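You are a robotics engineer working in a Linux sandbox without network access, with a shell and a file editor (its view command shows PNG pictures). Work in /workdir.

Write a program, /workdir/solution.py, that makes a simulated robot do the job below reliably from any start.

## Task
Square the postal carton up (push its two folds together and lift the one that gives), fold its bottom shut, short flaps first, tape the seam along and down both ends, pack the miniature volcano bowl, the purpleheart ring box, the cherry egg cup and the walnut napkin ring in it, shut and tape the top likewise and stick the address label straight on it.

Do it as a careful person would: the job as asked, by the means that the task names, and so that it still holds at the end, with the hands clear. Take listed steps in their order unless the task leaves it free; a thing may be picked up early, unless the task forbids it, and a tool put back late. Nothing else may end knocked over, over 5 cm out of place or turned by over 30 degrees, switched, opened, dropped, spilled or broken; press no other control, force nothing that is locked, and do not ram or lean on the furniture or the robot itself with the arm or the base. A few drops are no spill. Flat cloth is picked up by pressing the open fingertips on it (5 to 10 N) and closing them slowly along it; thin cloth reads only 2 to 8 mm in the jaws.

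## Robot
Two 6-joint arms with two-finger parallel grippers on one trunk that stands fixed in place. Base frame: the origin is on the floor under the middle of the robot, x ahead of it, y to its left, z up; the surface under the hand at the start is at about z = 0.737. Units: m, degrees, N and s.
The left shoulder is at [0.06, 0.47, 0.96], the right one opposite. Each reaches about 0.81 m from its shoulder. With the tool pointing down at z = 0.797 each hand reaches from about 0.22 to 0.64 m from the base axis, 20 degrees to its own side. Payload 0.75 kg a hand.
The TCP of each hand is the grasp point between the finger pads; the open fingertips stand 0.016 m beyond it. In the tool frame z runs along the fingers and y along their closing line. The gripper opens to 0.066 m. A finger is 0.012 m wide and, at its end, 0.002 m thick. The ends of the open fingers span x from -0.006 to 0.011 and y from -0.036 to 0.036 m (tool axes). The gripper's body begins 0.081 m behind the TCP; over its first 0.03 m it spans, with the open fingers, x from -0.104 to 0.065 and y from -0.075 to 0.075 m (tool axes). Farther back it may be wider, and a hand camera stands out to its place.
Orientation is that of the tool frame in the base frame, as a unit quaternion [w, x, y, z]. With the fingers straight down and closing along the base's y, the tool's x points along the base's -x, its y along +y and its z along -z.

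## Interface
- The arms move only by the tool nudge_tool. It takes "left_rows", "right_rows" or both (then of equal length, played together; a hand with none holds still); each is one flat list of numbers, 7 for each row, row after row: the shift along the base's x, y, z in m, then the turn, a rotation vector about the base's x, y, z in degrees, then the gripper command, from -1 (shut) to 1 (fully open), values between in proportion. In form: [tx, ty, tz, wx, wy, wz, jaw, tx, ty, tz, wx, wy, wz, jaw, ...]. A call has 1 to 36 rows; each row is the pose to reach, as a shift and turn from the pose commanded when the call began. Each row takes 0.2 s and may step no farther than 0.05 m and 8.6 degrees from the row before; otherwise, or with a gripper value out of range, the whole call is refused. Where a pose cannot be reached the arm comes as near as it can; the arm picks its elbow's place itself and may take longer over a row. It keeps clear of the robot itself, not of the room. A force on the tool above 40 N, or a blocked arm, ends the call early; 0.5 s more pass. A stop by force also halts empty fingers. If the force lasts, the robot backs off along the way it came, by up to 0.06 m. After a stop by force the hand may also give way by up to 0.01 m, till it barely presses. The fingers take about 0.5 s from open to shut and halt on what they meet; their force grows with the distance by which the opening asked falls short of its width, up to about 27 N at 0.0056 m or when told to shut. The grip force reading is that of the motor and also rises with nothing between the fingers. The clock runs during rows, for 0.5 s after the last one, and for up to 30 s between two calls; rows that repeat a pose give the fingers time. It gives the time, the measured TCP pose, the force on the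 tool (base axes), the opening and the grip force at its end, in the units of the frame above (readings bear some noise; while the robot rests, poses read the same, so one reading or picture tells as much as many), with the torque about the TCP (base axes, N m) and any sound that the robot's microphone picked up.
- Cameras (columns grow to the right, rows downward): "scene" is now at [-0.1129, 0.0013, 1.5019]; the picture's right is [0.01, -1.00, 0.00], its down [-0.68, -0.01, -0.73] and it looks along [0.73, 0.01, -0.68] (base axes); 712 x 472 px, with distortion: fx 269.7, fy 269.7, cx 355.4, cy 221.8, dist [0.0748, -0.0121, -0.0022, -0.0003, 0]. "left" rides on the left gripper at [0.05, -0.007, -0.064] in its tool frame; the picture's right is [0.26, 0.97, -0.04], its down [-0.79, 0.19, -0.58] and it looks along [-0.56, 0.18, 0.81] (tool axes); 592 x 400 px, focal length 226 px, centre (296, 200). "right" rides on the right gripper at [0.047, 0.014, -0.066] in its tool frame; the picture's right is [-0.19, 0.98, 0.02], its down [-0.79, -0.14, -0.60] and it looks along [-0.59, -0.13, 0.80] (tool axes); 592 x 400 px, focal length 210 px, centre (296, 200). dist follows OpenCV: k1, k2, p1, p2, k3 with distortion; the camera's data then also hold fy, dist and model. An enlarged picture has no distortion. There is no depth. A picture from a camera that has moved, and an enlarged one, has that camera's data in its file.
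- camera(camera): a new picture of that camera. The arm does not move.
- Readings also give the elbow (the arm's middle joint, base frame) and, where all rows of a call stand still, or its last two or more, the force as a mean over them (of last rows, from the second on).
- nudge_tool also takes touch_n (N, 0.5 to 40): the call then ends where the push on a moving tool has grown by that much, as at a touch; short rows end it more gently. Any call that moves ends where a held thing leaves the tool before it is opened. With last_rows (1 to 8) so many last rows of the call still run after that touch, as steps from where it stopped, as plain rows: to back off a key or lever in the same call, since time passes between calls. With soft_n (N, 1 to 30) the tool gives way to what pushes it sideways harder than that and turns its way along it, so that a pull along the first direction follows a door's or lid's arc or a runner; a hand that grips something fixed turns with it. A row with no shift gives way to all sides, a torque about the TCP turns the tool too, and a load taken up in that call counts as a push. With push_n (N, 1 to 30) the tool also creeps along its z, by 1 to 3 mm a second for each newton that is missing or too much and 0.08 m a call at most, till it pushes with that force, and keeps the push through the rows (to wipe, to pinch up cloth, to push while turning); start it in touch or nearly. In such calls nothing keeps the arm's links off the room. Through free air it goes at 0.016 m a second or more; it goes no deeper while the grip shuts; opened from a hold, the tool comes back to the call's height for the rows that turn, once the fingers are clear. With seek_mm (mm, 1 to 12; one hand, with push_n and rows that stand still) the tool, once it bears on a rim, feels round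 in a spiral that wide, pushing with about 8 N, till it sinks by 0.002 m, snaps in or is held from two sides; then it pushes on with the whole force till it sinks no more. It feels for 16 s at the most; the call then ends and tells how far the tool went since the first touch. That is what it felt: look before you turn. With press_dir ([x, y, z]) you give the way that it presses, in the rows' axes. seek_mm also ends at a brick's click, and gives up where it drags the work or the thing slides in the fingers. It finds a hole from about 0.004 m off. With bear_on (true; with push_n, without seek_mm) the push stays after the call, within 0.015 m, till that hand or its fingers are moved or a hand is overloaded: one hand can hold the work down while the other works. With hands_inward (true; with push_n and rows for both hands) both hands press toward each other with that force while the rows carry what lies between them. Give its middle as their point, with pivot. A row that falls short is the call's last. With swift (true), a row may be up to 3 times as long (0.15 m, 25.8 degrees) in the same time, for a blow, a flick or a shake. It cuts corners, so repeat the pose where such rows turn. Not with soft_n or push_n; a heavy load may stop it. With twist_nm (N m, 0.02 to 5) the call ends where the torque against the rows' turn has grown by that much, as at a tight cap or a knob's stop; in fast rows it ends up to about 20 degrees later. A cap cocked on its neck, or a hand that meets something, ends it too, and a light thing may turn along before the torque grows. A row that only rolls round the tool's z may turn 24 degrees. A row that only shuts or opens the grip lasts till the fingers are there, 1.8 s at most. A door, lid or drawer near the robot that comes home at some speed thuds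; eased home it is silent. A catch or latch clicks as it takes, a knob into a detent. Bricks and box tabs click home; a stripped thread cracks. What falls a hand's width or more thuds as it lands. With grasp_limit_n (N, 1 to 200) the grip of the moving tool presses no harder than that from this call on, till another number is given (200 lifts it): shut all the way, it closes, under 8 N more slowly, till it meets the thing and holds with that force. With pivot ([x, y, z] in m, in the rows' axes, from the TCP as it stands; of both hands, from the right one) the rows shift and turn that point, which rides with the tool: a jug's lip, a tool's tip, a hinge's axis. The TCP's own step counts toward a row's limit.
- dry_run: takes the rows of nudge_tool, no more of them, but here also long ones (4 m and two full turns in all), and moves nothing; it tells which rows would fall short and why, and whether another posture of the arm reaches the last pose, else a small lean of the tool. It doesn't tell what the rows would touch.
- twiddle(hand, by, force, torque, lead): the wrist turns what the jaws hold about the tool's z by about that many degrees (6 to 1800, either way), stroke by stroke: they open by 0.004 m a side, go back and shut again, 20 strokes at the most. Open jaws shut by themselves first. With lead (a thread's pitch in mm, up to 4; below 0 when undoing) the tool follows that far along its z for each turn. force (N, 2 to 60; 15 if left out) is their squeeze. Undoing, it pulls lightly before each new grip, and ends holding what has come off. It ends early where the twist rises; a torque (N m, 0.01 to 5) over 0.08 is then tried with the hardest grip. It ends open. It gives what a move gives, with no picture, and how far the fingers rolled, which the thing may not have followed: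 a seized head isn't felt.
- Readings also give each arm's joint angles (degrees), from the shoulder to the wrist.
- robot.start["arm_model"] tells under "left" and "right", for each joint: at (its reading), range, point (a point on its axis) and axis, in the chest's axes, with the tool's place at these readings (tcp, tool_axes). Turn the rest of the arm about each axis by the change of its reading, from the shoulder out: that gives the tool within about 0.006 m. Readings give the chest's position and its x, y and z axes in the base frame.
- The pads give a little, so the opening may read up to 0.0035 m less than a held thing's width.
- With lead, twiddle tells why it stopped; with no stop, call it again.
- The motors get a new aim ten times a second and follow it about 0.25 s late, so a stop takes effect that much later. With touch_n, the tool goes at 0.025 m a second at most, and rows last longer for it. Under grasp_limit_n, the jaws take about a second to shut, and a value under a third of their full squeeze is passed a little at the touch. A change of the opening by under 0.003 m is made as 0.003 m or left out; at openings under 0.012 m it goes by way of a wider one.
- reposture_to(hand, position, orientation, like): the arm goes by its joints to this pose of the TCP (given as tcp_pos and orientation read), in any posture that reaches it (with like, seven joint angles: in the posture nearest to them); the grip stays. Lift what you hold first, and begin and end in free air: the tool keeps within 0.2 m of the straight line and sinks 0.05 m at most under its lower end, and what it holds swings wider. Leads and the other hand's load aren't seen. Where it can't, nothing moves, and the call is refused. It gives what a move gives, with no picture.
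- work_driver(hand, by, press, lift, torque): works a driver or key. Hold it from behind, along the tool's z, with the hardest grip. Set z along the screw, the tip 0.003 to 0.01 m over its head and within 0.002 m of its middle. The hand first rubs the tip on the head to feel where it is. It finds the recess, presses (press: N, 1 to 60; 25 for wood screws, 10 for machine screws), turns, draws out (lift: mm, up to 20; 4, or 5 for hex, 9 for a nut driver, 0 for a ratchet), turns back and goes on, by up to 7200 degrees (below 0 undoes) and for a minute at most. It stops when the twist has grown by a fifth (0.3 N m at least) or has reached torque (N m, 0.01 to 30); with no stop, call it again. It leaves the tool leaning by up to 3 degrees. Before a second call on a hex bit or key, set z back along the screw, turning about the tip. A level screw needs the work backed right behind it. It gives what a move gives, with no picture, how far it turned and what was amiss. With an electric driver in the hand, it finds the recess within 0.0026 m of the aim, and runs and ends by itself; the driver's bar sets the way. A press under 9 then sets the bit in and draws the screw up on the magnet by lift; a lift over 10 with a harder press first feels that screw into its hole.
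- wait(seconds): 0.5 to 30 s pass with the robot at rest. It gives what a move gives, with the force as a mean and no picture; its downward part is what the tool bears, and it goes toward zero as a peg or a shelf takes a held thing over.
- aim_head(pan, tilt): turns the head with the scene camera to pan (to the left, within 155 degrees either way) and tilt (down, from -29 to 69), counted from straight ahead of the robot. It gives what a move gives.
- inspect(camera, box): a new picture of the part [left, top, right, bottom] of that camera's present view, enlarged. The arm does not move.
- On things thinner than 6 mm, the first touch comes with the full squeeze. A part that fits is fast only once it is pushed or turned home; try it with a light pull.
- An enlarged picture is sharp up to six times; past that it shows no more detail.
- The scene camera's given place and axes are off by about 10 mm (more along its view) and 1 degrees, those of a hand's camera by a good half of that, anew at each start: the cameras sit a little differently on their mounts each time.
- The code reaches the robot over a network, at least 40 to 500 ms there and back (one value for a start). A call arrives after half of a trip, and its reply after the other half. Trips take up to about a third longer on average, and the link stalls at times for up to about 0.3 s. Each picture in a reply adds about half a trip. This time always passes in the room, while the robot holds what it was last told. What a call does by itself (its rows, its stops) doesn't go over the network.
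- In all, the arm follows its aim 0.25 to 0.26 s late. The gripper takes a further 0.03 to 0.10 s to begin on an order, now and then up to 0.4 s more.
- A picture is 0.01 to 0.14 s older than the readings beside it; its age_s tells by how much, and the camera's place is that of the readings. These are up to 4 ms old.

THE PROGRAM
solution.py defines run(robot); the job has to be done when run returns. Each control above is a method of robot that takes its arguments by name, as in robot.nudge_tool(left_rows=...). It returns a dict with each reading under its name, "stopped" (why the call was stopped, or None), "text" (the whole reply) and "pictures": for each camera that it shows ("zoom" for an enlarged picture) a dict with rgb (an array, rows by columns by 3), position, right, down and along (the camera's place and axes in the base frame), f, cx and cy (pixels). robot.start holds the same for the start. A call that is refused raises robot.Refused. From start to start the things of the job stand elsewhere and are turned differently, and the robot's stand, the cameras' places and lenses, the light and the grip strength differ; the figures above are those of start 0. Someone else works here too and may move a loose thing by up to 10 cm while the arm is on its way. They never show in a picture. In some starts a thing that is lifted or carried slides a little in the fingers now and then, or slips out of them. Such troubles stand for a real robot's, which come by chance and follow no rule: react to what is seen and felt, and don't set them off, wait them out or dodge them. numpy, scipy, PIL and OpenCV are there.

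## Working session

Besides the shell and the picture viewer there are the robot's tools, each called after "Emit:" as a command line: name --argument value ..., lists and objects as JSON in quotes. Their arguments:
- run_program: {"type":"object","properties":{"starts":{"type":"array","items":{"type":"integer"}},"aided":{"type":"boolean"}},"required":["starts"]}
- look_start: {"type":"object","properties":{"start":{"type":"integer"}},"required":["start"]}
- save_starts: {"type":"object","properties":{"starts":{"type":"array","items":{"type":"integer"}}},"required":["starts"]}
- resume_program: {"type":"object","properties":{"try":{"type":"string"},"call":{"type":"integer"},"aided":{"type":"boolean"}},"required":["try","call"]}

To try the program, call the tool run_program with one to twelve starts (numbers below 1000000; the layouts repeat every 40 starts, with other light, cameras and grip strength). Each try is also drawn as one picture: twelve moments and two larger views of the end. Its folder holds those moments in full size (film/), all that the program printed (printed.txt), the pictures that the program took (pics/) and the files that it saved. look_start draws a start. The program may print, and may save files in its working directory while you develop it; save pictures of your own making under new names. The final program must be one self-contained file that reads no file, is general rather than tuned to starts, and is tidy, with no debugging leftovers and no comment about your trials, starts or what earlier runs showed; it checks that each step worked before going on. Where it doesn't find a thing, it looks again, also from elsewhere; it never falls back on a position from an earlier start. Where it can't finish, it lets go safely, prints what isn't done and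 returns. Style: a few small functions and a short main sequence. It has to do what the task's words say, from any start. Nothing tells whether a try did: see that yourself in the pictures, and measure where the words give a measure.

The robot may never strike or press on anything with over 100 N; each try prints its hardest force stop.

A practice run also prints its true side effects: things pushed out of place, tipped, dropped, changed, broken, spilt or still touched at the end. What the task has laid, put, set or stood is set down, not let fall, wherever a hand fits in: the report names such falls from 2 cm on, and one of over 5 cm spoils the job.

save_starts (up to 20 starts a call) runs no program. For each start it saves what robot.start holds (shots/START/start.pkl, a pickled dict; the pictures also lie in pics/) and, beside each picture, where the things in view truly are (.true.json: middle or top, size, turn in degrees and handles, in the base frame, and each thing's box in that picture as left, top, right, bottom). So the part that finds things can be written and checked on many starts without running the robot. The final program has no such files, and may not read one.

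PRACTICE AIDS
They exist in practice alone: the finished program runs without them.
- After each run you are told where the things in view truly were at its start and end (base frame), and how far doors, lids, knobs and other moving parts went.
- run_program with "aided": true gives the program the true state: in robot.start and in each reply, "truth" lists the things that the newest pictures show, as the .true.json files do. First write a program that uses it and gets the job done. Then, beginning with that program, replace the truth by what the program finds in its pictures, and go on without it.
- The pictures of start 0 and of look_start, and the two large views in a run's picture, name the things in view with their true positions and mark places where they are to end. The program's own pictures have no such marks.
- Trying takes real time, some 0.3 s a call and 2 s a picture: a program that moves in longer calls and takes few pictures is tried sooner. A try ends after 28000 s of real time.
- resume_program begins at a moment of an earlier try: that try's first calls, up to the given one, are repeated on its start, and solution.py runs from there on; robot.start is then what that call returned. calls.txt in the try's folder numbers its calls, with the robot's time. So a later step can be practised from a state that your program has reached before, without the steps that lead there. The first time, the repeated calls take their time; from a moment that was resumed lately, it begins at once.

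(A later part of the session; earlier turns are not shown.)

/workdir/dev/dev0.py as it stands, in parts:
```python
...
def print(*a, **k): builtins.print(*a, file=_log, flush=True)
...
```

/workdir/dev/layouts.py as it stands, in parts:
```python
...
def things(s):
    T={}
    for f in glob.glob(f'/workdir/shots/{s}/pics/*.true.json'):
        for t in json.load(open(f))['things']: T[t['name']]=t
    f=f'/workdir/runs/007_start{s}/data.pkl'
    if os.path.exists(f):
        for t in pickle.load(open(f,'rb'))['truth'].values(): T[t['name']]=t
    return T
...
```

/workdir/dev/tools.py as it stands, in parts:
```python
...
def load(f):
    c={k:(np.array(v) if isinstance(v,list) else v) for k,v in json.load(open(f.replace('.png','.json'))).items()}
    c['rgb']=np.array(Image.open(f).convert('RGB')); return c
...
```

```bash
cd /workdir && cat dev/steps3.py dev/e4.py dev/e5.py dev/e6.py dev/e7.py dev/e8.py dev/true.py
```

```text
def open_box(foot, seam):
    """The upright box with its long flaps spread, as blocks."""
    return [Solid(foot, seam, (LONG / 2 + BOARD, SHORT / 2 + out), 0.0, foot[2] + WALL + FLAP + 2 * BOARD) for out in (0.03,)]


def box_walls(foot, seam):
    """The walls and the flaps of the upright box, as blocks."""
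    left, rim = np.cross(Z, seam), foot[2] + 2 * BOARD + WALL
    return [Solid(foot + s * (LONG + BOARD) / 2 * seam, seam, (0, SHORT / 2), BOARD / 2, rim + FLAP) for s in (1, -1)] + [
        Solid(foot + s * (SHORT + BOARD + 0.65 * r) / 2 * left, seam, (LONG / 2, 0), BOARD / 2, rim + r)
        for s in (1, -1) for r in np.linspace(0, FLAP, 4)]


def packing_grip(g, item, solids):
    """The right hand's best grip on an item, leaning as it must in the box, and how easy it is."""
    poses = [pose for pose, _ in grips(item, [-20])]
    eases = [min(ease(g.right, [pose, above(pose), above(pose, 0.205)], solids), 0.8) - abs(joints("right", pose.p, pose.R)[6]) / 1000
             if margin(joints("right", pose.p, pose.R)) > 0 else -9 for pose in poses]
    return poses[np.argmax(eases)], max(eases)


def shift_item(item, yaw, spot):
    return item._replace(centre=spot, along=turn(Z, yaw) @ item.along)


def pass_on(g, item, solids):
    """With the left hand, put an item where the right one can take it."""
    def score(pose):
        return min(ease(g.left, [pose, above(pose)], solids), 0.7)
    grip, _ = max(grips(item), key=lambda c: score(c[0]) - c[1] / 150)
    spots = [np.array([x, y, item.centre[2]]) for x in np.arange(0.30, 0.41, 0.02) for y in np.arange(0, 0.15, 0.02)]
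    spot = max(spots, key=lambda p: min(packing_grip(g, item._replace(centre=p, along=heading(65), half=(1e-3, 0)), solids)[1],
                                       *((distance(p, s._replace(top=9)) - 0.035) / 0.02 for s in solids)) - p[0])
    yaws = range(-90, 91, 30) if item.half[0] == 0 else 65 - bearing(item.along) + np.array([0, 180])
    place = max((moved(grip, turn(Z, yaw), item.centre, spot) for yaw in yaws), key=lambda pose: score(pose) - norm(pose.R - grip.R) / 30)
    print('pass', item.centre, spot, score(grip), score(place))
    if pick(g, g.left, grip):
        g.swing(above(place)._replace(jaw=SHUT))
        put(g, g.left, place)


def put_in(g, item, grip, foot, seam, along, row):
    """Lower an item into the box, so far along the seam, in its left (1) or right (-1) half."""
    spot, walls = foot + axes(seam) @ (along, 0.031 * row, 2 * BOARD + 0.002), box_walls(foot, seam)
    place = max((moved(grip, turn(Z, bearing(seam) + 90 * row + yaw) @ turn(Y, -20) @ DOWN @ grip.R.T, item.centre, spot) for yaw in range(-30, 31, 3)),
                key=lambda pose: min(margin(joints("right", pose.p, pose.R)) / 500, *(clearance(above(pose, z), walls) for z in (0, 0.03, 0.06))))
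    print('  in', clearance(place, walls), fmt(joints("right", place.p, place.R)))
    if not pick(g, g.right, grip, 0.205):
        return False
    jaw = min(1, (g.right.gap + 0.011) / 0.033 - 1)
    g.swing(right=above(place, 0.195)._replace(jaw=SHUT))
    g.move(right=above(place, 0.09)._replace(jaw=SHUT), step=0.02, free=True); look(g)
    g.move(right=[place._replace(jaw=SHUT), place._replace(jaw=jaw)], step=0.012, hold=3, grasp_limit_n=200); errs(g); look(g)
    g.move(right=above(g.right.goal, 0.195), step=0.02)
    return True


LABEL, FEEDER, NIP = (0.114, 0.076), 0.075, 0.014


def on_label(centre, along, pitch, jaw, back=0.0):
    """The left fingers, one over the other, at the near edge of the label."""
    return tip_at(centre - (LABEL[0] / 2 - NIP + back) * along, tool_axes(slope(along, -pitch), np.cross(along, Z)), jaw)


def take_label(g, centre, along):
    g.swing(above(on_label(centre, along, 18, -0.2, 0.05), 0.1))
    g.move([on_label(centre, along, 18, -0.2, 0.05), on_label(centre, along, 18, -0.2, 0.025)], step=0.02, free=True); note_label(g)
    g.move([on_label(centre, along, 18, -0.2), on_label(centre, along, 18, SHUT)], step=0.008, hold=3); note_label(g)
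    for k in (0.01, 0.03, 0.06, 0.1):
        g.move(above(on_label(centre, along, 18, SHUT, 0.3 * k), k), step=0.006); note_label(g)


def stick_label(g, lid, seam):
    centre = lid + 0.03 * np.cross(Z, seam)
    g.move([above(on_label(centre, seam, 18, SHUT), 0.1)], step=0.02, free=True); note_label(g)
    for z, pitch in ((0.04, 18), (0.02, 22), (0.006, 27)):
        g.move(above(on_label(centre, seam, pitch, SHUT), z), step=0.006); note_label(g)

    def dab(along, force, up=0.0):
        return tip_at(centre + along * seam + up * Z, tool_axes(-Z, -seam), 0.2, -force * Z)
    g.swing(right=dab(0.04, 0, 0.15))
    g.move(right=dab(0.04, 0, 0.02), free=True)
    g.move(right=[dab(0.04, 0), dab(0.04, 7)], step=0.006); note_label(g)
    g.move(g.left.goal._replace(jaw=-0.8), hold=2); note_label(g)
    g.move(above(on_label(centre, seam, 27, -0.8, 0.04), 0.008), step=0.004); note_label(g)
    g.move(above(on_label(centre + 0.12 * np.cross(Z, seam), seam, 27, -0.8, 0.06), 0.08))
    g.move(right=dab(-0.048, 6), step=0.006); note_label(g)
    g.move(right=dab(-0.048, 0, 0.15)); g.swing(right=CARRY); note_label(g)
def stage_a(g):
    g.verbose=False; survey(g); fixed,items=split(g); c=see(g)
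    to=squaring_place(g,c,fixed,items.values()); g.bench=bench=bench_place(g.T,fixed); print('place',to.centre,fmt((to.centre-c.centre)*1000),fmt([bearing(c.axes[:,0]),bearing(to.axes[:,0])]),bench.centre)
    bad=lambda i: hinders(i,c,to) or gap(i,bench)<.03
    for n,item in items.items():
        if bad(item):
            others=fixed+[s for k,s in items.items() if k!=n]
            spots=[p for p in (V(x,y,g.T) for x in np.arange(.3,.51,.02) for y in np.arange(0,.31,.02)) if min(distance(p,s._replace(top=9)) for s in others+[footprint(c)])>.045 and not bad(item._replace(centre=p,round=.035))]
            set_aside(g,item,spots,others+[footprint(c)]); g.swing(Pose(V(.3,.3,1.0),DOWN),Pose(V(.4,-.3,.95),DOWN)); zoom(g,V(.4,.12,.75),.12); items[n]=split(g)[1][n]
    if to is not c: slide(g,c,to); c=see(g,to)
    square_up(g,c,11,142); c=see(g,lying(c.centre-diagonal(c)/2-BOARD*Z,bearing(c.axes[:,0]),90))
    assert c.angle>75
    park(g); to=on_end(bench.centre,SEAM-180,c.angle); stand(g,c,to); g.c=c=see(g,to)
def main(g):
    stage_a(g); c=g.c
    fold_short_flaps(g,c.centre+(WALL/2-.003)*Z,-c.axes[:,0]); look(g,('flap','postal','left wall'))

def main(g):
    g.verbose=False; c=g.c if hasattr(g,'c') else see(g,on_end(g.bench.centre,160)); gun=see_gun(g)
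    fold_short_flaps(g,c.centre+(WALL/2-.003)*Z,-c.axes[:,0]); c,u=see_box(g,c.centre)
    fold_long_flaps(g,c+(WALL/2-.003)*Z,u); c,u=see_box(g,c); lid=c+(WALL/2+.004)*Z
    g.swing(above(astride(lid,u),.07)); press(g,astride(lid,u,11)); c,u=see_box(g,c); lid=c+(WALL/2+.004)*Z
    take_gun(g,gun); held=see_held(g)
    tape(g,held,lid,u)
    g.move(above(g.left.goal)); put_gun(g,gun); print(gun.p,bearing(gun.R[:,0])); snap(g,gun.p,.2,('gun',)); c,u=see_box(g,c)
    turn_over(g,c,u,g.bench); see_box(g,c)

def main(g):
    g.verbose=False; gun=see_gun(g); c,u=see_box(g,V(.41,-.13,.873)); lid=c+(WALL/2+.004)*Z
    hold_flaps(g,lid,u); errs(g); c,u=see_box(g,c); lid=c+(WALL/2+.002)*Z
    take_gun(g,gun); held=see_held(g)
    tape(g,held,lid,u)
    g.move(above(g.left.goal)); put_gun(g,gun); c,u=see_box(g,c)

def flip(g,c,u):
    c=V(*c[:2],g.T); B=g.bench.centre; e=heading(SEAM)
    tip_over(g,c,u,.109,.012,B-.025*e); c=B-.02*e; snap(g,c+.13*Z,.15)
    if not mock(g): c=(V(*g.truth['postal carton']['centre'])+V(*g.truth['back wall']['centre']))/2; print(c,B-.02*e); c[2]=g.T
    tip_over(g,c,e,.0545,.032,B-.02*e); c,u=see_box(g,B+.0545*Z)
    both(g,[[above(a.goal,.08) for a in (g.left,g.right)]])
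    spread(g,c+(WALL/2-.003)*Z,u); return see_box(g,c)
def pack(g,c,u):
    foot=V(*c[:2],g.T); slots={ITEMS[0]:(-.038,1),ITEMS[1]:(-.028,-1),ITEMS[2]:(.028,1),ITEMS[3]:(.036,-1)}
    LP,RP=Pose(V(.32,.3,1.0),DOWN),Pose(V(.33,-.25,1.03),DOWN)
    g.swing(LP,RP); zoom(g,V(.4,.12,.75),.14)
    for _ in range(10):
        if not slots: break
        fixed,items=split(g); solids={n:fixed+open_box(foot,u)+[items[k] for k in slots if k!=n] for n in slots}
        G={n:packing_grip(g,items[n],solids[n]) for n in slots}; n=max(G,key=lambda n:G[n][1]); print(n,items[n].centre,G[n][1])
        if G[n][1]>.2: put_in(g,items[n],G[n][0],foot,u,*slots.pop(n)); g.swing(right=RP); c,u=see_box(g,c); foot=V(*c[:2],g.T); continue
        n=min(slots,key=lambda n:norm(items[n].centre[:2]-(.3,.12)))
        pass_on(g,items[n],solids[n]); g.swing(LP); zoom(g,V(.4,.12,.75),.14)
        if mock(g): g.truth[n]['centre'][:2]=.3,.12; g.truth[n]['yaw']=65
    for n in ITEMS: t=g.truth[n]; print(n,fmt((V(*t['centre'])-foot)@axes(u)*1000),t.get('tilt'))
    return c,u
def main(g):
    g.verbose=False; g.left.trim*=0; c,u=see_box(g,V(.403,-.1165,.8)); spread(g,c+(WALL/2-.003)*Z,u); c,u=see_box(g,c); c,u=pack(g,c,u)
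    gun=see_gun(g)
    fold_short_flaps(g,c+(WALL/2-.003)*Z,u); c,u=see_box(g,c)
    fold_long_flaps(g,c+(WALL/2-.003)*Z,u); c,u=see_box(g,c); lid=c+(WALL/2+.004)*Z
    hold_flaps(g,lid,u); errs(g); c,u=see_box(g,c); lid=c+(WALL/2+.002)*Z
    take_gun(g,gun); held=see_held(g)
    tape(g,held,lid,u)
    g.move(above(g.left.goal)); put_gun(g,gun); c,u=see_box(g,c)
    g.swing(Pose(V(.4,.25,1.0),DOWN)); take_label(g,*see_label(g)); stick_label(g,c+(WALL/2+.004)*Z,u)

def main(g):
    g.verbose=False; c,seam=V(.4125,-.13,.873),heading(-17); lid=c+(WALL/2+.004)*Z; side=np.cross(seam,Z)
    g.right.tool=GUN; held=see_held(g)
    def go(lat,*steps):
        g.move(right=[moved(rolling(held,lid+lat*side,seam,*s),turn(seam,-roll),lid,lid) for s in steps],step=.006)
    g.move(right=shifted(rolling(held, lid, seam, -0.1, 0.05, 6), 0.14 * side), step=0.02)
    g.move(right=rolling(held, lid, seam, -0.1, 0.03, 6), step=0.02,free=True)
    for lat,roll in ((.02,4),(-.012,3),(-.012,-5),(-.005,3),(0,3)):
        print('lat',lat,roll)
        go(lat,(-.105,.024,8)); go(lat,(-.105,.012,8,0,10),(-.1,.012,8,3.5,10)); gun_note(g,lid,seam)
        for s in (-.07,-.045,-.02):
            go(lat,(s,.012,5,3.5,10)); gun_note(g,lid,seam)
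        go(lat,(-.02,.024,8)); g.call('camera',camera='left')
ITEMS=('miniature volcano bowl','purpleheart ring box','cherry egg cup','walnut napkin ring')
def solids_of(truth,T):
    out={}
    for n,t in truth.items():
        if 'size' not in t or 'centre' not in t or 'postal' in n or n in('duster',): continue
        c=V(*t['centre'][:2],T); a=heading(t.get('yaw',0)); top=t['foot_top_z'][1]; M=axes(a); s=t['size']
        if 'gun' in n:
            out['handle']=Solid(c+M@V(-.089,-.017,0),a,(.064,.011),0,T+.044); out['roll']=Solid(c+M@V(.038,.009,0),a,(0,0),.053,top); out['roller']=Solid(c+M@V(.12,-.04,0),a,(.02,.01),.012,top)
        elif any(k in n for k in('ring','cup')): out[n]=Solid(c,a,(0,0),s[0]/2,top)
        elif 'bowl' in n: out[n]=Solid(c,a,((s[0]-s[1])/2,0),s[1]/2,top)
        else: out[n]=Solid(c,a,(s[0]/2,s[1]/2 if 'leaflet' not in n else .03),0,top)
    return out
def split(g):
    S=solids_of(g.truth,g.T); return [s for n,s in S.items() if n not in ITEMS],{n:S[n] for n in ITEMS}
def survey(g):
    g.call('aim_head', pan=-10, tilt=52)
    g.swing(Pose(V(.5,.25,1.0),DOWN),Pose(V(.5,-.5,1.0),DOWN))
    g.swing(Pose(V(.3,.3,1.0),DOWN),Pose(V(.3,-.62,1.0),DOWN))
    g.swing(Pose(V(.4,.1,1.0),DOWN),Pose(V(.4,-.3,1.0),DOWN))
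    g.T=g.truth['postal carton']['foot_top_z'][0]
    print('missing',[k for k in (*ITEMS,'tape gun','label feeder','address label','screw rack') if k not in g.truth])
    pickle.dump(g.truth,open('truth.pkl','wb'))
def errs(g): print('     ',[(fmt((a.p-a.goal.p)*1000))+' F '+fmt(a.force) for a in (g.left,g.right)])
def look(g,keys=('postal','left wall')): snap(g,V(.42,-.15,.85),.19,keys)
def mock(g): return type(g.robot).__name__=='Mock'
def see(g,expect=None):
    look(g)
    if mock(g) and expect: return expect
    t=g.truth['postal carton']; w=max((g.truth[k] for k in('left wall','right wall','back wall') if k in g.truth),key=lambda w:w['n'],default=dict(now=2,name=''))
    a=180-w['now'] if 'back' in w['name'] else w['now']; M=axes(heading(t['yaw']))
    if expect and abs(expect.axes[2,1])>.5: M=M@turn(X,90*expect.axes[2,1])
    r=Carton(V(*t['centre'])+M[:,2]*BOARD/2,M,a); r=r._replace(centre=r.centre+end_wall(r)/2)
    if expect: print('   off',fmt((r.centre-expect.centre)*1000),fmt(rotvec(r.axes@expect.axes.T)),r.angle); assert r.angle<30 or abs(r.centre[2]-expect.centre[2])<.03
    return r
def park(g): g.swing(Pose(V(.3,.3,1.05),DOWN),Pose(V(.36,-.36,1.08),DOWN))
def run(robot):
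    try: main(Rig(robot))
    except Exception: print(traceback.format_exc()[-200:])

def see_box(g,expect=None):
    look(g,('flap','postal','left wall'))
    if mock(g): return (expect,heading(SEAM-1))
    t=g.truth['postal carton']; i=g.truth['inside']; u=heading(t['yaw']); u=u*np.sign(u[0])
    P=[V(*g.truth[k]['centre']) for k in('postal carton','back wall')] if g.truth['back wall']['n']==g.n else [V(*i['top'][:2],t['centre'][2])]
    print('  box',np.mean(P,0),round(bearing(u)),len(P),i['n']==g.n)
    return np.mean(P,0),u
def see_gun(g):
    t=g.truth['tape gun']; return Frame(V(*t['centre'][:2],g.T),axes(heading(t['yaw'])))
G0=turn(Y,-48)@np.diag([1,-1,-1.])
def see_held(g):
    a=g.right
    if not mock(g): zoom(g,a.p-.08*Z,.2)
    if mock(g) or g.truth['tape gun']['n']!=g.n: print('no gun'); return Frame(V(.145,.03,.143)-G0@ROLLER,G0)
    c,G=gun_true(g,a.R@G0); h=Frame(a.R.T@(c-.029*G[:,2]-a.p),a.R.T@G); print('held',fmt((h.p+h.R@ROLLER)*1000),fmt(rotvec(h.R@G0.T))); return h
def see_roller(g,held,lid,seam):
    a=g.right; zoom(g,lid+.035*Z,.16)
    if mock(g): return lid,seam,a.p+a.R@(held.p+held.R@ROLLER)
    t=g.truth['postal carton']; seam=heading(t['yaw']); seam=seam*np.sign(seam[0]); F=[g.truth[k] for k in g.truth if k.endswith('flap') and k.split()[0] in('front','back') and g.truth[k]['centre'][2]>lid[2]-.02 and g.truth[k]['n']==g.n]
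    if len(F)!=2 or g.truth['tape gun']['n']!=g.n: print('  (old)',len(F))
    else: lid=V(*np.mean([f['centre'][:2] for f in F],0),lid[2])
    c,G=gun_true(g,a.R@G0); r=c+G@(ROLLER-.029*Z); B=axes(-seam); x=B.T@G[:,0]; z=B.T@G[:,2]
    _log.write(f"{g.n} roller {fmt(B.T@(r-lid)*1000)} ang {fmt([np.degrees(np.arctan2(x[0],-x[2])),*np.degrees(z[[0,2]])])} box {fmt(lid[:2]*1000)} {bearing(seam):.0f} {fmt([f['now'] for f in F])}")
    return lid,seam,r
def note_label(g):
    a=g.left; zoom(g,a.tip+.03*a.R[:,2],.1); t=g.truth['address label']; f=g.truth['label feeder']
    print(g.n,'label',t['n']==g.n,{k:v for k,v in t.items() if k not in('name','box','n','size')},'feeder',f['centre'][:2],'tip',fmt(a.tip*1000),'F',fmt(a.force),'gap',a.gap)
def see_label(g):
    zoom(g,V(.56,.13,.82),.1); t=g.truth['address label']; u=heading(t['yaw']+90); return V(*t['centre']),u*np.sign(u[0])
```

```bash
cd /workdir && cat dev/dev0.py dev/mock.py dev/res.py dev/mk5.sh dev/all.sh dev/layouts.py dev/tools.py dev/mont.py dev/cl.py
```

```text
import json, pickle, builtins, traceback
_calls = open('calls.pkl', 'wb'); _log = open('log.txt', 'w')
np.set_printoptions(precision=4, suppress=True, linewidth=200)
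def print(*a, **k): builtins.print(*a, file=_log, flush=True)
def V(*a): return np.array(a, float)
def fmt(v): return ' '.join(f'{x:.0f}' for x in v)
import io
STATE = None; _states = open('states.pkl', 'wb')
class _Pk(pickle.Pickler):
    def persistent_id(self, o):
        return o.__name__ if isinstance(o, type) and globals().get(o.__name__) is o else None
class _Un(pickle.Unpickler):
    def persistent_load(self, k): return globals()[k]
_Rig = Rig
class Rig(_Rig):
    verbose = True
    def __init__(self, robot):
        self.truth = {}; self.n = 0
        super().__init__(robot)
        self.note(robot.start)
        pickle.dump({k: v for k, v in robot.start.items() if k != 'pictures'}, open('start.pkl', 'wb'))
        for a in (self.left, self.right):
            j = SHUT if robot.start[a.side + '_grip_force'] > 8 else a.gap / .033 - 1
            a.goal = a.goal._replace(jaw=min(j, 1)); a.sent = a.sent._replace(jaw=min(j, 1))
        if STATE: self.__dict__.update(_Un(io.BytesIO(STATE)).load()); self.note(robot.start)
        self.dump()
    def dump(self):
        b = io.BytesIO(); _Pk(b).dump({k: v for k, v in self.__dict__.items() if k not in ('robot', 'cam', 'verbose')})
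        pickle.dump((self.n, b.getvalue()), _states); _states.flush()
    def note(self, r):
        tr = r.get("truth")
        if tr:
            for t in (tr['things'] if isinstance(tr, dict) else tr):
                t['n'] = self.n
                self.truth[t['name'].replace('postal carton ', '').replace('red tape', 'tape')] = t
    def call(self, name, **kw):
        self.n += 1
        r = super().call(name, **kw); self.note(r)
        pickle.dump((name, kw, {k: v for k, v in r.items() if k != 'pictures'}), _calls); _calls.flush()
        self.dump()
        if name not in ('inspect', 'camera'):
            extra = [l[:190] for l in r['text'].split('\n') if l and not l.startswith(('left_', 'right_', 'left joints', 'right joints', 'chest', 'head', 'clock', 'stops so far'))]
            if extra: print('  !', self.n, extra)
        return r
    def play(self, poses, free, options):
        for a in poses:
            q = a.q; worst = 99; sing = 99
            for P in poses[a]:
                q2 = joints(a.side, P.p, P.R); worst = min(worst, margin(q2)); q = q if q2 is None else q2; sing = min(sing, abs(q[5]))
            if worst < 1 or sing < 10: print('  !! limit', self.n + 1, a.side, round(worst), 'sing', round(sing), fmt(q))
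        ok = super().play(poses, free, options)
        self.dump()
        if self.verbose:
            for a in poses: self.say(a)
        return ok
    def say(self, a):
        print(f"[{self.n}] {a.side[0]} tip {fmt(a.tip*1000)} err {fmt((a.p-a.goal.p)*1000)} rot {fmt(rotvec(a.R@a.goal.R.T))} F {fmt(a.force)} gap {a.gap*1000:.1f} q {fmt(a.q[[0,1,3,4,5,6]])}")
    def show(self, *keys):
        for k, t in self.truth.items():
            if t['n'] == self.n and any(s in k for s in keys):
                print('  T', self.n, k, {a: b for a, b in t.items() if a not in ('name', 'box', 'n')})
def _project(cam, P):
    d = np.asarray(P, float) - cam['position']
    x, y, z = d @ cam['right'], d @ cam['down'], d @ cam['along']
    x, y = x / z, y / z
    if 'dist' in cam:
        k1, k2, p1, p2, k3 = cam['dist']; r2 = x * x + y * y; s = 1 + k1 * r2 + k2 * r2 * r2 + k3 * r2 ** 3
        x, y = x * s + 2 * p1 * x * y + p2 * (r2 + 2 * x * x), y * s + p1 * (r2 + 2 * y * y) + 2 * p2 * x * y
    return np.stack([cam['cx'] + cam['f'] * x, cam['cy'] + cam.get('fy', cam['f']) * y], -1)
def zoom(g, P, half):
    if not hasattr(g, 'cam'): g.cam = g.call('camera', camera='scene')['pictures']['scene']
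    c = _project(g.cam, P); h = half * g.cam['f'] / ((P - g.cam['position']) @ g.cam['along'])
    return g.call('inspect', camera='scene', box=[int(c[0] - 1.5 * h), int(c[1] - h), int(c[0] + 1.5 * h), int(c[1] + h)])['pictures']['zoom']
def tell(g, keys=('postal carton', 'wall', 'flap')):
    out = []
    for k, t in g.truth.items():
        if t['n'] == g.n and any(s in k for s in keys):
            out.append(''.join(w[0] for w in k.split()) + f":{t['now']:.0f}" if 'now' in t else f"{k} {t.get('centre')} yaw {t.get('yaw')} tilt {t.get('tilt')}")
    print('  T', g.n, ' '.join(sorted(out)))
def snap(g, P=None, half=0.2, keys=('postal carton', 'wall', 'flap')):
    zoom(g, V(.45, -.13, .83) if P is None else P, half); tell(g, keys)
def dirv(deg): return V(np.cos(np.radians(deg)), np.sin(np.radians(deg)), 0)
def lean(toward, deg): return -Z * np.cos(np.radians(deg)) + toward * np.sin(np.radians(deg))
def frame(g):
    t = g.truth['postal carton']; u = dirv(t['yaw']); return V(*t['centre'][:2], g.T), u, np.cross(Z, u)
def flat_axes(toward, deg, cam):
    side = np.cross(Z, toward); return tool_axes(lean(toward, deg), side * np.sign(side @ cam))
def gun_true(g, guess):
    from scipy.optimize import least_squares
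    t = g.truth['tape gun']; c = V(*t['centre']); h = V(*t['handles'][0]) - c
    def res(w):
        R = Rot.from_rotvec(w).as_matrix() @ guess
        return np.r_[(R @ V(-.093, -.018, 0) - h) / .0006, (np.degrees(np.arccos(np.clip(R[2, 2], -1, 1))) - t['tilt']) / .4, (np.abs(R[2]) @ V(.307, .125, .058) - np.diff(t['foot_top_z'])) / .001, np.cross(R[:,1],g.right.R[:,1]) * 40]
    return c, Rot.from_rotvec(min((least_squares(res, g.right.R[:,1]*k + 1e-3) for k in (-.7,0,.7)),key=lambda r:r.cost).x).as_matrix() @ guess
import sys,os,pickle,json,glob,numpy as np
os.chdir('/tmp'); S={}; exec(open('/workdir/solution.py').read(),S)
s=sys.argv[1]
class Refused(Exception): pass
class Mock:
    Refused=Refused
    def __init__(m):
        if len(sys.argv)>2:
            f=open(f'/workdir/runs/{s}/calls.pkl','rb'); tr={}; last={}
            last=pickle.load(open(f'/workdir/runs/{s}/start.pkl','rb'))
            for i in range(int(sys.argv[2])-pickle.load(open(f'/workdir/runs/{s}/states.pkl','rb'))[0]):
                try: r=pickle.load(f)[2]
                except EOFError: break
                last.update(r); t=r.get('truth') or []
                for x in (t['things'] if isinstance(t,dict) else t): tr[x['name']]=x
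            m.start=dict(last,pictures=pickle.load(open('/workdir/shots/0/start.pkl','rb'))['pictures'],truth=list(tr.values()))
        else:
            m.start=pickle.load(open(f'/workdir/shots/{s}/start.pkl','rb'))
            m.start['truth']=[t for f in glob.glob(f'/workdir/shots/{s}/pics/*.true.json') for t in json.load(open(f))['things']]
            if os.path.exists(f'/workdir/runs/007_start{s}/data.pkl'): m.start['truth']+=list(pickle.load(open(f'/workdir/runs/007_start{s}/data.pkl','rb'))['truth'].values())
            for f in glob.glob(f'/workdir/runs/*_start{s}/truth.pkl'): m.start['truth']+=list(pickle.load(open(f,'rb')).values())
        m.r=dict(m.start,text='',stopped=None); m.r['pictures']=dict(m.r['pictures'],zoom=m.r['pictures']['scene'])
    def nudge_tool(m,**k):
        L=sys._getframe(3).f_locals
        for a,P in L['rows'].items():
            q=a.q
            for x,_ in P[:L['count']]:
                q2=S['joints'](a.side,x.p,x.R); q=q if q2 is None else q2
            m.r.update({a.side+'_tcp_pos':x.p,a.side+'_orientation':np.roll(S['Rot'].from_matrix(x.R).as_quat(),1),a.side+'_joint angles':q,a.side+'_finger_gap':max(.004,(x.jaw+1)*.033)})
        return dict(m.r)
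    def __getattr__(m,n): return lambda **k: dict(m.r)
S['run'](Mock()); os.system("grep '!!' log.txt | cut -c1-150 | head -20; echo mock done")
#!/usr/bin/env python3
import sys,pickle,glob
d=glob.glob(f'/workdir/runs/{sys.argv[1]}*')[0]; f=open(d+'/states.pkl','rb'); S={}
while True:
    try: n,b=pickle.load(f); S[n]=b
    except EOFError: break
n=int(sys.argv[2]) if len(sys.argv)>2 else max(S)
open('/workdir/dev/st.py','w').write(f'\nSTATE={S[n]!r}\n'); print(d,n)
#!/bin/bash
# usage: mk5.sh RUN CALL file
cd /workdir/dev; ./res.py $1 $2; ./mk.sh core.py plan.py dev0.py st.py true.py steps.py steps2.py steps3.py $3; python3 mock.py $1 $2; grep -E "Error|Failed|line" /tmp/log.txt
#!/bin/bash
# usage: all.sh [width] [count per start] [grep for log] [tail] [cols]
cd /workdir; r=$(ls runs | sort -V | tail -1 | cut -d_ -f1); fs=""
[ "$r" == "$(cat /tmp/lastrun 2>/dev/null)" -a -z "$AGAIN" ] && quiet=1; echo $r > /tmp/lastrun
for d in $(ls -d runs/${r}_* | sort -V); do echo "== $d"; [ -z "$quiet" ] && { grep -E "${3:-.}" $d/log.txt | grep -vE "missing \[\]|Traceback|File|\^\^\^" | sed -E -e 's/array|np.float64|postal carton|; the commanded pose.*//g' -e 's/([0-9]\.[0-9]{4})[0-9]+/\1/g' -e "s/['\[]//g" -e 's/  +/ /g' | tr '\n' '@' | sed -e 's/\]@ T / T/g' -e 's/ ! [0-9]* heard: \([a-z, ]*\)\]@/<\1> /g' | tr '@' '\n' | cut -c1-200; tail -4 $d/printed.txt | cut -c1-200; }; fs="$fs $(ls $d/pics/*zoom.png | sort -V | tail -${4:-${2:-4}} | head -${2:-4})"; done
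dev/mont.py ${5:-${2:-4}} ${1:-300} $fs
import pickle,json,glob,os,numpy as np,cv2
def things(s):
    T={}
    for f in glob.glob(f'/workdir/shots/{s}/pics/*.true.json'):
        for t in json.load(open(f))['things']: T[t['name']]=t
    f=f'/workdir/runs/007_start{s}/data.pkl'
    if os.path.exists(f):
        for t in pickle.load(open(f,'rb'))['truth'].values(): T[t['name']]=t
    return T
if __name__=='__main__':
  W=np.full((5*190,4*370,3),255,np.uint8); names=set()
  for s in range(20):
    T=things(s); im=W[s//4*190:s//4*190+190,s%4*370:s%4*370+370]; names|=set(T)
    px=lambda p:(int((.55-p[1])*300),int((.8-p[0])*300))
    for x in np.arange(.2,.8,.1): cv2.line(im,px((x,.55)),px((x,-.65)),(225,)*3)
    for y in np.arange(-.6,.55,.1): cv2.line(im,px((.2,y)),px((.78,y)),(150,)*3 if abs(y)<.01 else (225,)*3)
    def box(c,sz,yaw,col):
        u=np.array([np.cos(np.radians(yaw)),np.sin(np.radians(yaw))]); v=np.array([-u[1],u[0]])
        cv2.polylines(im,[np.array([px(np.array(c[:2])+a*u*sz[0]/2+b*v*sz[1]/2) for a,b in((1,1),(1,-1),(-1,-1),(-1,1))])],True,col)
    for n,t in T.items():
        if n=='postal carton':
            y=np.radians(t['yaw']); box(np.array(t['centre'][:2])+.075*np.array([np.cos(y),np.sin(y)]),(.36,.251),t['yaw'],(160,100,0))
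        elif 'postal' in n or 'size' not in t: continue
        elif any(k in n for k in('bowl','ring','cup')): cv2.circle(im,px(t['centre']),7,(0,160,0),-1)
        else: box(t['centre'],t['size'],t.get('yaw',0),(255,0,0) if 'gun' in n else (0,0,255) if 'label' in n else (0,0,0))
    cv2.putText(im,str(s),(3,14),0,.5,(0,0,0))
  cv2.imwrite('/workdir/pics/m.png',W[...,::-1]); print([n for n in names if 'postal' not in n])
import sys, json, glob, numpy as np, cv2
sys.path.insert(0,'/workdir/dev')
from PIL import Image
X,Y,Z=np.eye(3)
def project(cam, P):
    d = np.asarray(P, float) - cam['position']
    x, y, z = d @ cam['right'], d @ cam['down'], d @ cam['along']
    x, y = x / z, y / z
    if 'dist' in cam:
        k1, k2, p1, p2, k3 = cam['dist']; r2 = x * x + y * y; s = 1 + k1 * r2 + k2 * r2 * r2 + k3 * r2 ** 3
        x, y = x * s + 2 * p1 * x * y + p2 * (r2 + 2 * x * x), y * s + p1 * (r2 + 2 * y * y) + 2 * p2 * x * y
    return np.stack([cam['cx'] + cam['f'] * x, cam['cy'] + cam.get('fy', cam['f']) * y], -1)
def load(f):
    c={k:(np.array(v) if isinstance(v,list) else v) for k,v in json.load(open(f.replace('.png','.json'))).items()}
    c['rgb']=np.array(Image.open(f).convert('RGB')); return c
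def rect(cam,o,a,b,ra,rb,res,grid=0.02,gamma=0.7):
    A,B=np.meshgrid(np.arange(ra[0],ra[1],res),np.arange(rb[0],rb[1],res))
    uv=project(cam,o+A[...,None]*a+B[...,None]*b).astype(np.float32)
    im=cv2.remap(cam['rgb'],uv[...,0],uv[...,1],cv2.INTER_LINEAR)
    im=(255*(im/255.)**gamma).astype(np.uint8)
    if grid:
        ov=im.copy()
        for k in range(int(np.ceil(ra[0]/grid)),int(ra[1]/grid)+1):
            x=int(round((k*grid-ra[0])/res)); cv2.line(ov,(x,0),(x,im.shape[0]),(0,255,255),1); cv2.putText(im,str(round(k*grid*1000)),(x+1,10),0,0.35,(255,255,0))
        for k in range(int(np.ceil(rb[0]/grid)),int(rb[1]/grid)+1):
            y=int(round((k*grid-rb[0])/res)); cv2.line(ov,(0,y),(im.shape[1],y),(0,255,255),1); cv2.putText(im,str(round(k*grid*1000)),(0,y-1),0,0.35,(255,255,0))
        im=cv2.addWeighted(im,0.75,ov,0.25,0)
    return im
def save(im,f='/workdir/pics/m.png'): Image.fromarray(im).save(f)
#!/usr/bin/env python3
import sys, glob, os
from PIL import Image, ImageDraw
# usage: mont.py cols width files...
cols, w = int(sys.argv[1]), int(sys.argv[2]); fs = sys.argv[3:]
h = w*2//3
rows = (len(fs)+cols-1)//cols
W = Image.new('RGB', (w*cols, h*rows))
for i, f in enumerate(fs):
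    im = Image.open(f).convert('RGB'); im.thumbnail((w,h)) if im.width>=w else None
    if im.width<w and im.height<h:
        s=min(w/im.width,h/im.height); im=im.resize((int(im.width*s),int(im.height*s)))
    im = im.point(lambda v: int(255*(v/255)**0.75))
    ImageDraw.Draw(im).text((3,3), os.path.basename(f), fill=(255,255,0))
    W.paste(im, (w*(i%cols), h*(i//cols)))
W.save('/workdir/pics/m.png')
#!/usr/bin/env python3
import sys,pickle,numpy as np
d='/workdir/runs/'+sys.argv[1]; n=pickle.load(open(d+'/states.pkl','rb'))[0]; f=open(d+'/calls.pkl','rb')
F=lambda v,k=1:' '.join('%.0f'%(x*k) for x in v)
while True:
    try: name,k,r=pickle.load(f)
    except EOFError: break
    n+=1
    if int(sys.argv[2])<=n<=int(sys.argv[3]) and name!='inspect':
        print(n,name[:5],r.get('clock'),*[f"{s[0]}: {F(r[s+'_tcp_pos'],1000)} F {F(r[s+'_contact_force'])} M {F(r[s+'_moment'],100)} q {F(r[s+'_joint angles'])} g {r[s+'_finger_gap']*1000:.1f} {r[s+'_grip_force']}" for s in('left','right') if s[0] in (sys.argv[4:] or 'lr')])
```

View /workdir/start0/pics/000_scene.png

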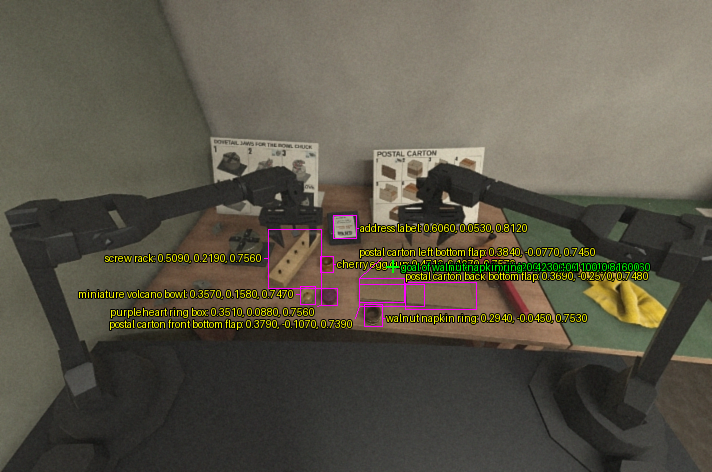

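```bash
cd /workdir && ls runs | tail -22 && ls runs/077*/ runs/077*/film && python3 - <<'E'
import sys; sys.path.insert(0,'dev')
from layouts import things
import glob,pickle
for s in range(30):
    T=things(s)
    for f in glob.glob(f'/workdir/runs/*_start{s}/truth.pkl'):
        for t in pickle.load(open(f,'rb')).values(): T.setdefault(t['name'],t)
    def f(k):
        t=[v for n,v in T.items() if k in n and 'centre' in v and (k!='postal carton' or n==k)]
        return '%3d %4d %4d'%(t[0]['centre'][0]*100,t[0]['centre'][1]*100,t[0].get('yaw',0)) if t else '      -      '
    print(s,'|'.join(f(k) for k in ('postal carton','tape gun','address label','screw rack')),'|','|'.join(f(k)[:8] for k in ('egg cup','napkin','ring box','bowl')))
E
```

```text
064_start23
065_start23
066_start23
067_start23
068_start23
069_start23
070_start23
071_start23
072_start23
073_start23
074_start23
075_start23
076_start23
077_start23
078_start0
078_start14
078_start17
078_start23
078_start25
078_start26
078_start28
078_start9
runs/077_start23/:
calls.pkl
calls.txt
film
film.png
log.txt
pics
printed.txt
solution.py
start.pkl
states.pkl

runs/077_start23/film:
00_271s.png
01_302s.png
02_321s.png
03_357s.png
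04_398s.png
05_443s.png
06_467s.png
07_520s.png
08_579s.png
09_643s.png
10_678s.png
11_728s.png
0  46  -11  -94| 45  -44    5| 60    5  -82| 50   21 -113 |  47   10| 29   -4| 35    8| 35   15
1  47   -6  -71| 50  -38  -14| 56   17  -98| 44   33 -100 |  39   23| 42   11| 32   15| 30   24
2  39   -5  -85| 48  -38   50| 53   14 -113| 42   33  -79 |  31   10| 35   18| 28   19| 38    9
3  42  -17  -74| 38  -52   11| 56    1  -90| 45   20  -97 |  40   12| 38   -1| 48    2| 32   13
4  36  -15  -87| 50  -47   -1| 61    7 -100| 48   25  -87 |  50   14| 31    0| 45    4| 42   12
5  39   -3  -73| 46  -34    6| 61   19 -100| 42   36  -74 |  47   26| 35   23| 40   13| 49   17
6  47  -12  -95| 47  -47   37| 61    6  -95| 55   27  -84 |  48    0| 47   10| 39    3| 37   14
7  47  -12  -75| 56  -47   56| 57   11  -76| 44   26  -73 |  35   14| 39    4| 29    9| 46    3
8  42   -7  -60| 55  -39    4| 52   18  -66| 39   31  -98 |  30    9| 28   19| 39   24| 36   16
9  43   -8  -97| 47  -42   10| 55    9  -90| 47   31 -105 |  28    2| 37    6| 45   18| 29   21
10  42  -16  -79| 52  -49    8| 60    8 -102| 51   25 -111 |  47    3| 45   16| 39    3| 34   14
11  49  -10 -111| 55  -40   -5| 58   14  -89| 47   29  -76 |  40    9| 47    9| 32    0| 40   19
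12  37  -11  -87|      -      | 54   12  -87|      -       |  45   13| 37   14| 35    4| 45    3
13  37  -13  -94|      -      | 52    8  -81| 45   23  -79 |  39   12| 34    6| 64   -9| 26   10
14  42   -8  -85| 53  -43   18| 60   15  -87| 43   31 -107 |  36    9| 43   19| 28   10| 33   19
15  38  -16    5| 45  -38  -22| 50    7  -90| 42   25 -117 |  31    0| 30   14| 37   15| 39    3
16  42  -13  -89|      -      | 54    7  -89| 42   25  -83 |  27    2| 36   15| 45   13| 27   12
17  45   -7  -92| 51  -42   18| 54   14  -79| 46   31 -106 |  44   22| 31    6| 34   17| 43   15
18  41   -7 -111| 49  -44    5| 58   16 -106| 45   31  -79 |  28    8| 45   21| 40   12| 45    8
19  34  -14  -85| 46  -51   27| 57    1 -115| 46   22  -78 |  29   21| 43    2| 36    7| 48    8
20       -      |      -      | 58    5  -90| 44   23  -77 |  41   14| 43    6| 31    0| 30   11
21       -      |      -      | 61   14 -106| 49   29  -62 |  35   10| 49   10| 46   17| 42    9
22  42   -8  -89|      -      | 54   12  -89|      -       |  45   19| 32    6| 45    4| 27   13
23  46   -8  -92| 53  -43    2| 56   13  -82| 45   31 -103 |  39   18| 43   10| 36   11| 30   20
24  42   -8  -86|      -      | 53   12  -86| 41   27  -88 |  39   16| 31    6| 41    8| 29   18
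25  38    1  -80| 52  -34   -6| 51   22  -99| 41   38  -68 |  26   13| 36   25| 40   20| 29   23
26  37  -20  -97| 46  -54   32| 57    0 -122| 49   17 -115 |  30    3| 34   10| 40   10| 45   -1
27       -      |      -      | 58   11 -111| 47   30 -119 |  30   23| 39   21| 43    4| 34   10
28  38   -2  -87| 48  -36   40| 56   23 -112| 42   38  -92 |  36   21| 39   28| 64    9| 28   17
29  37  -19  -66|      -      | 55    1  -98| 46   18  -82 |  42    0| 44    8| 30   -3| 30    5
```

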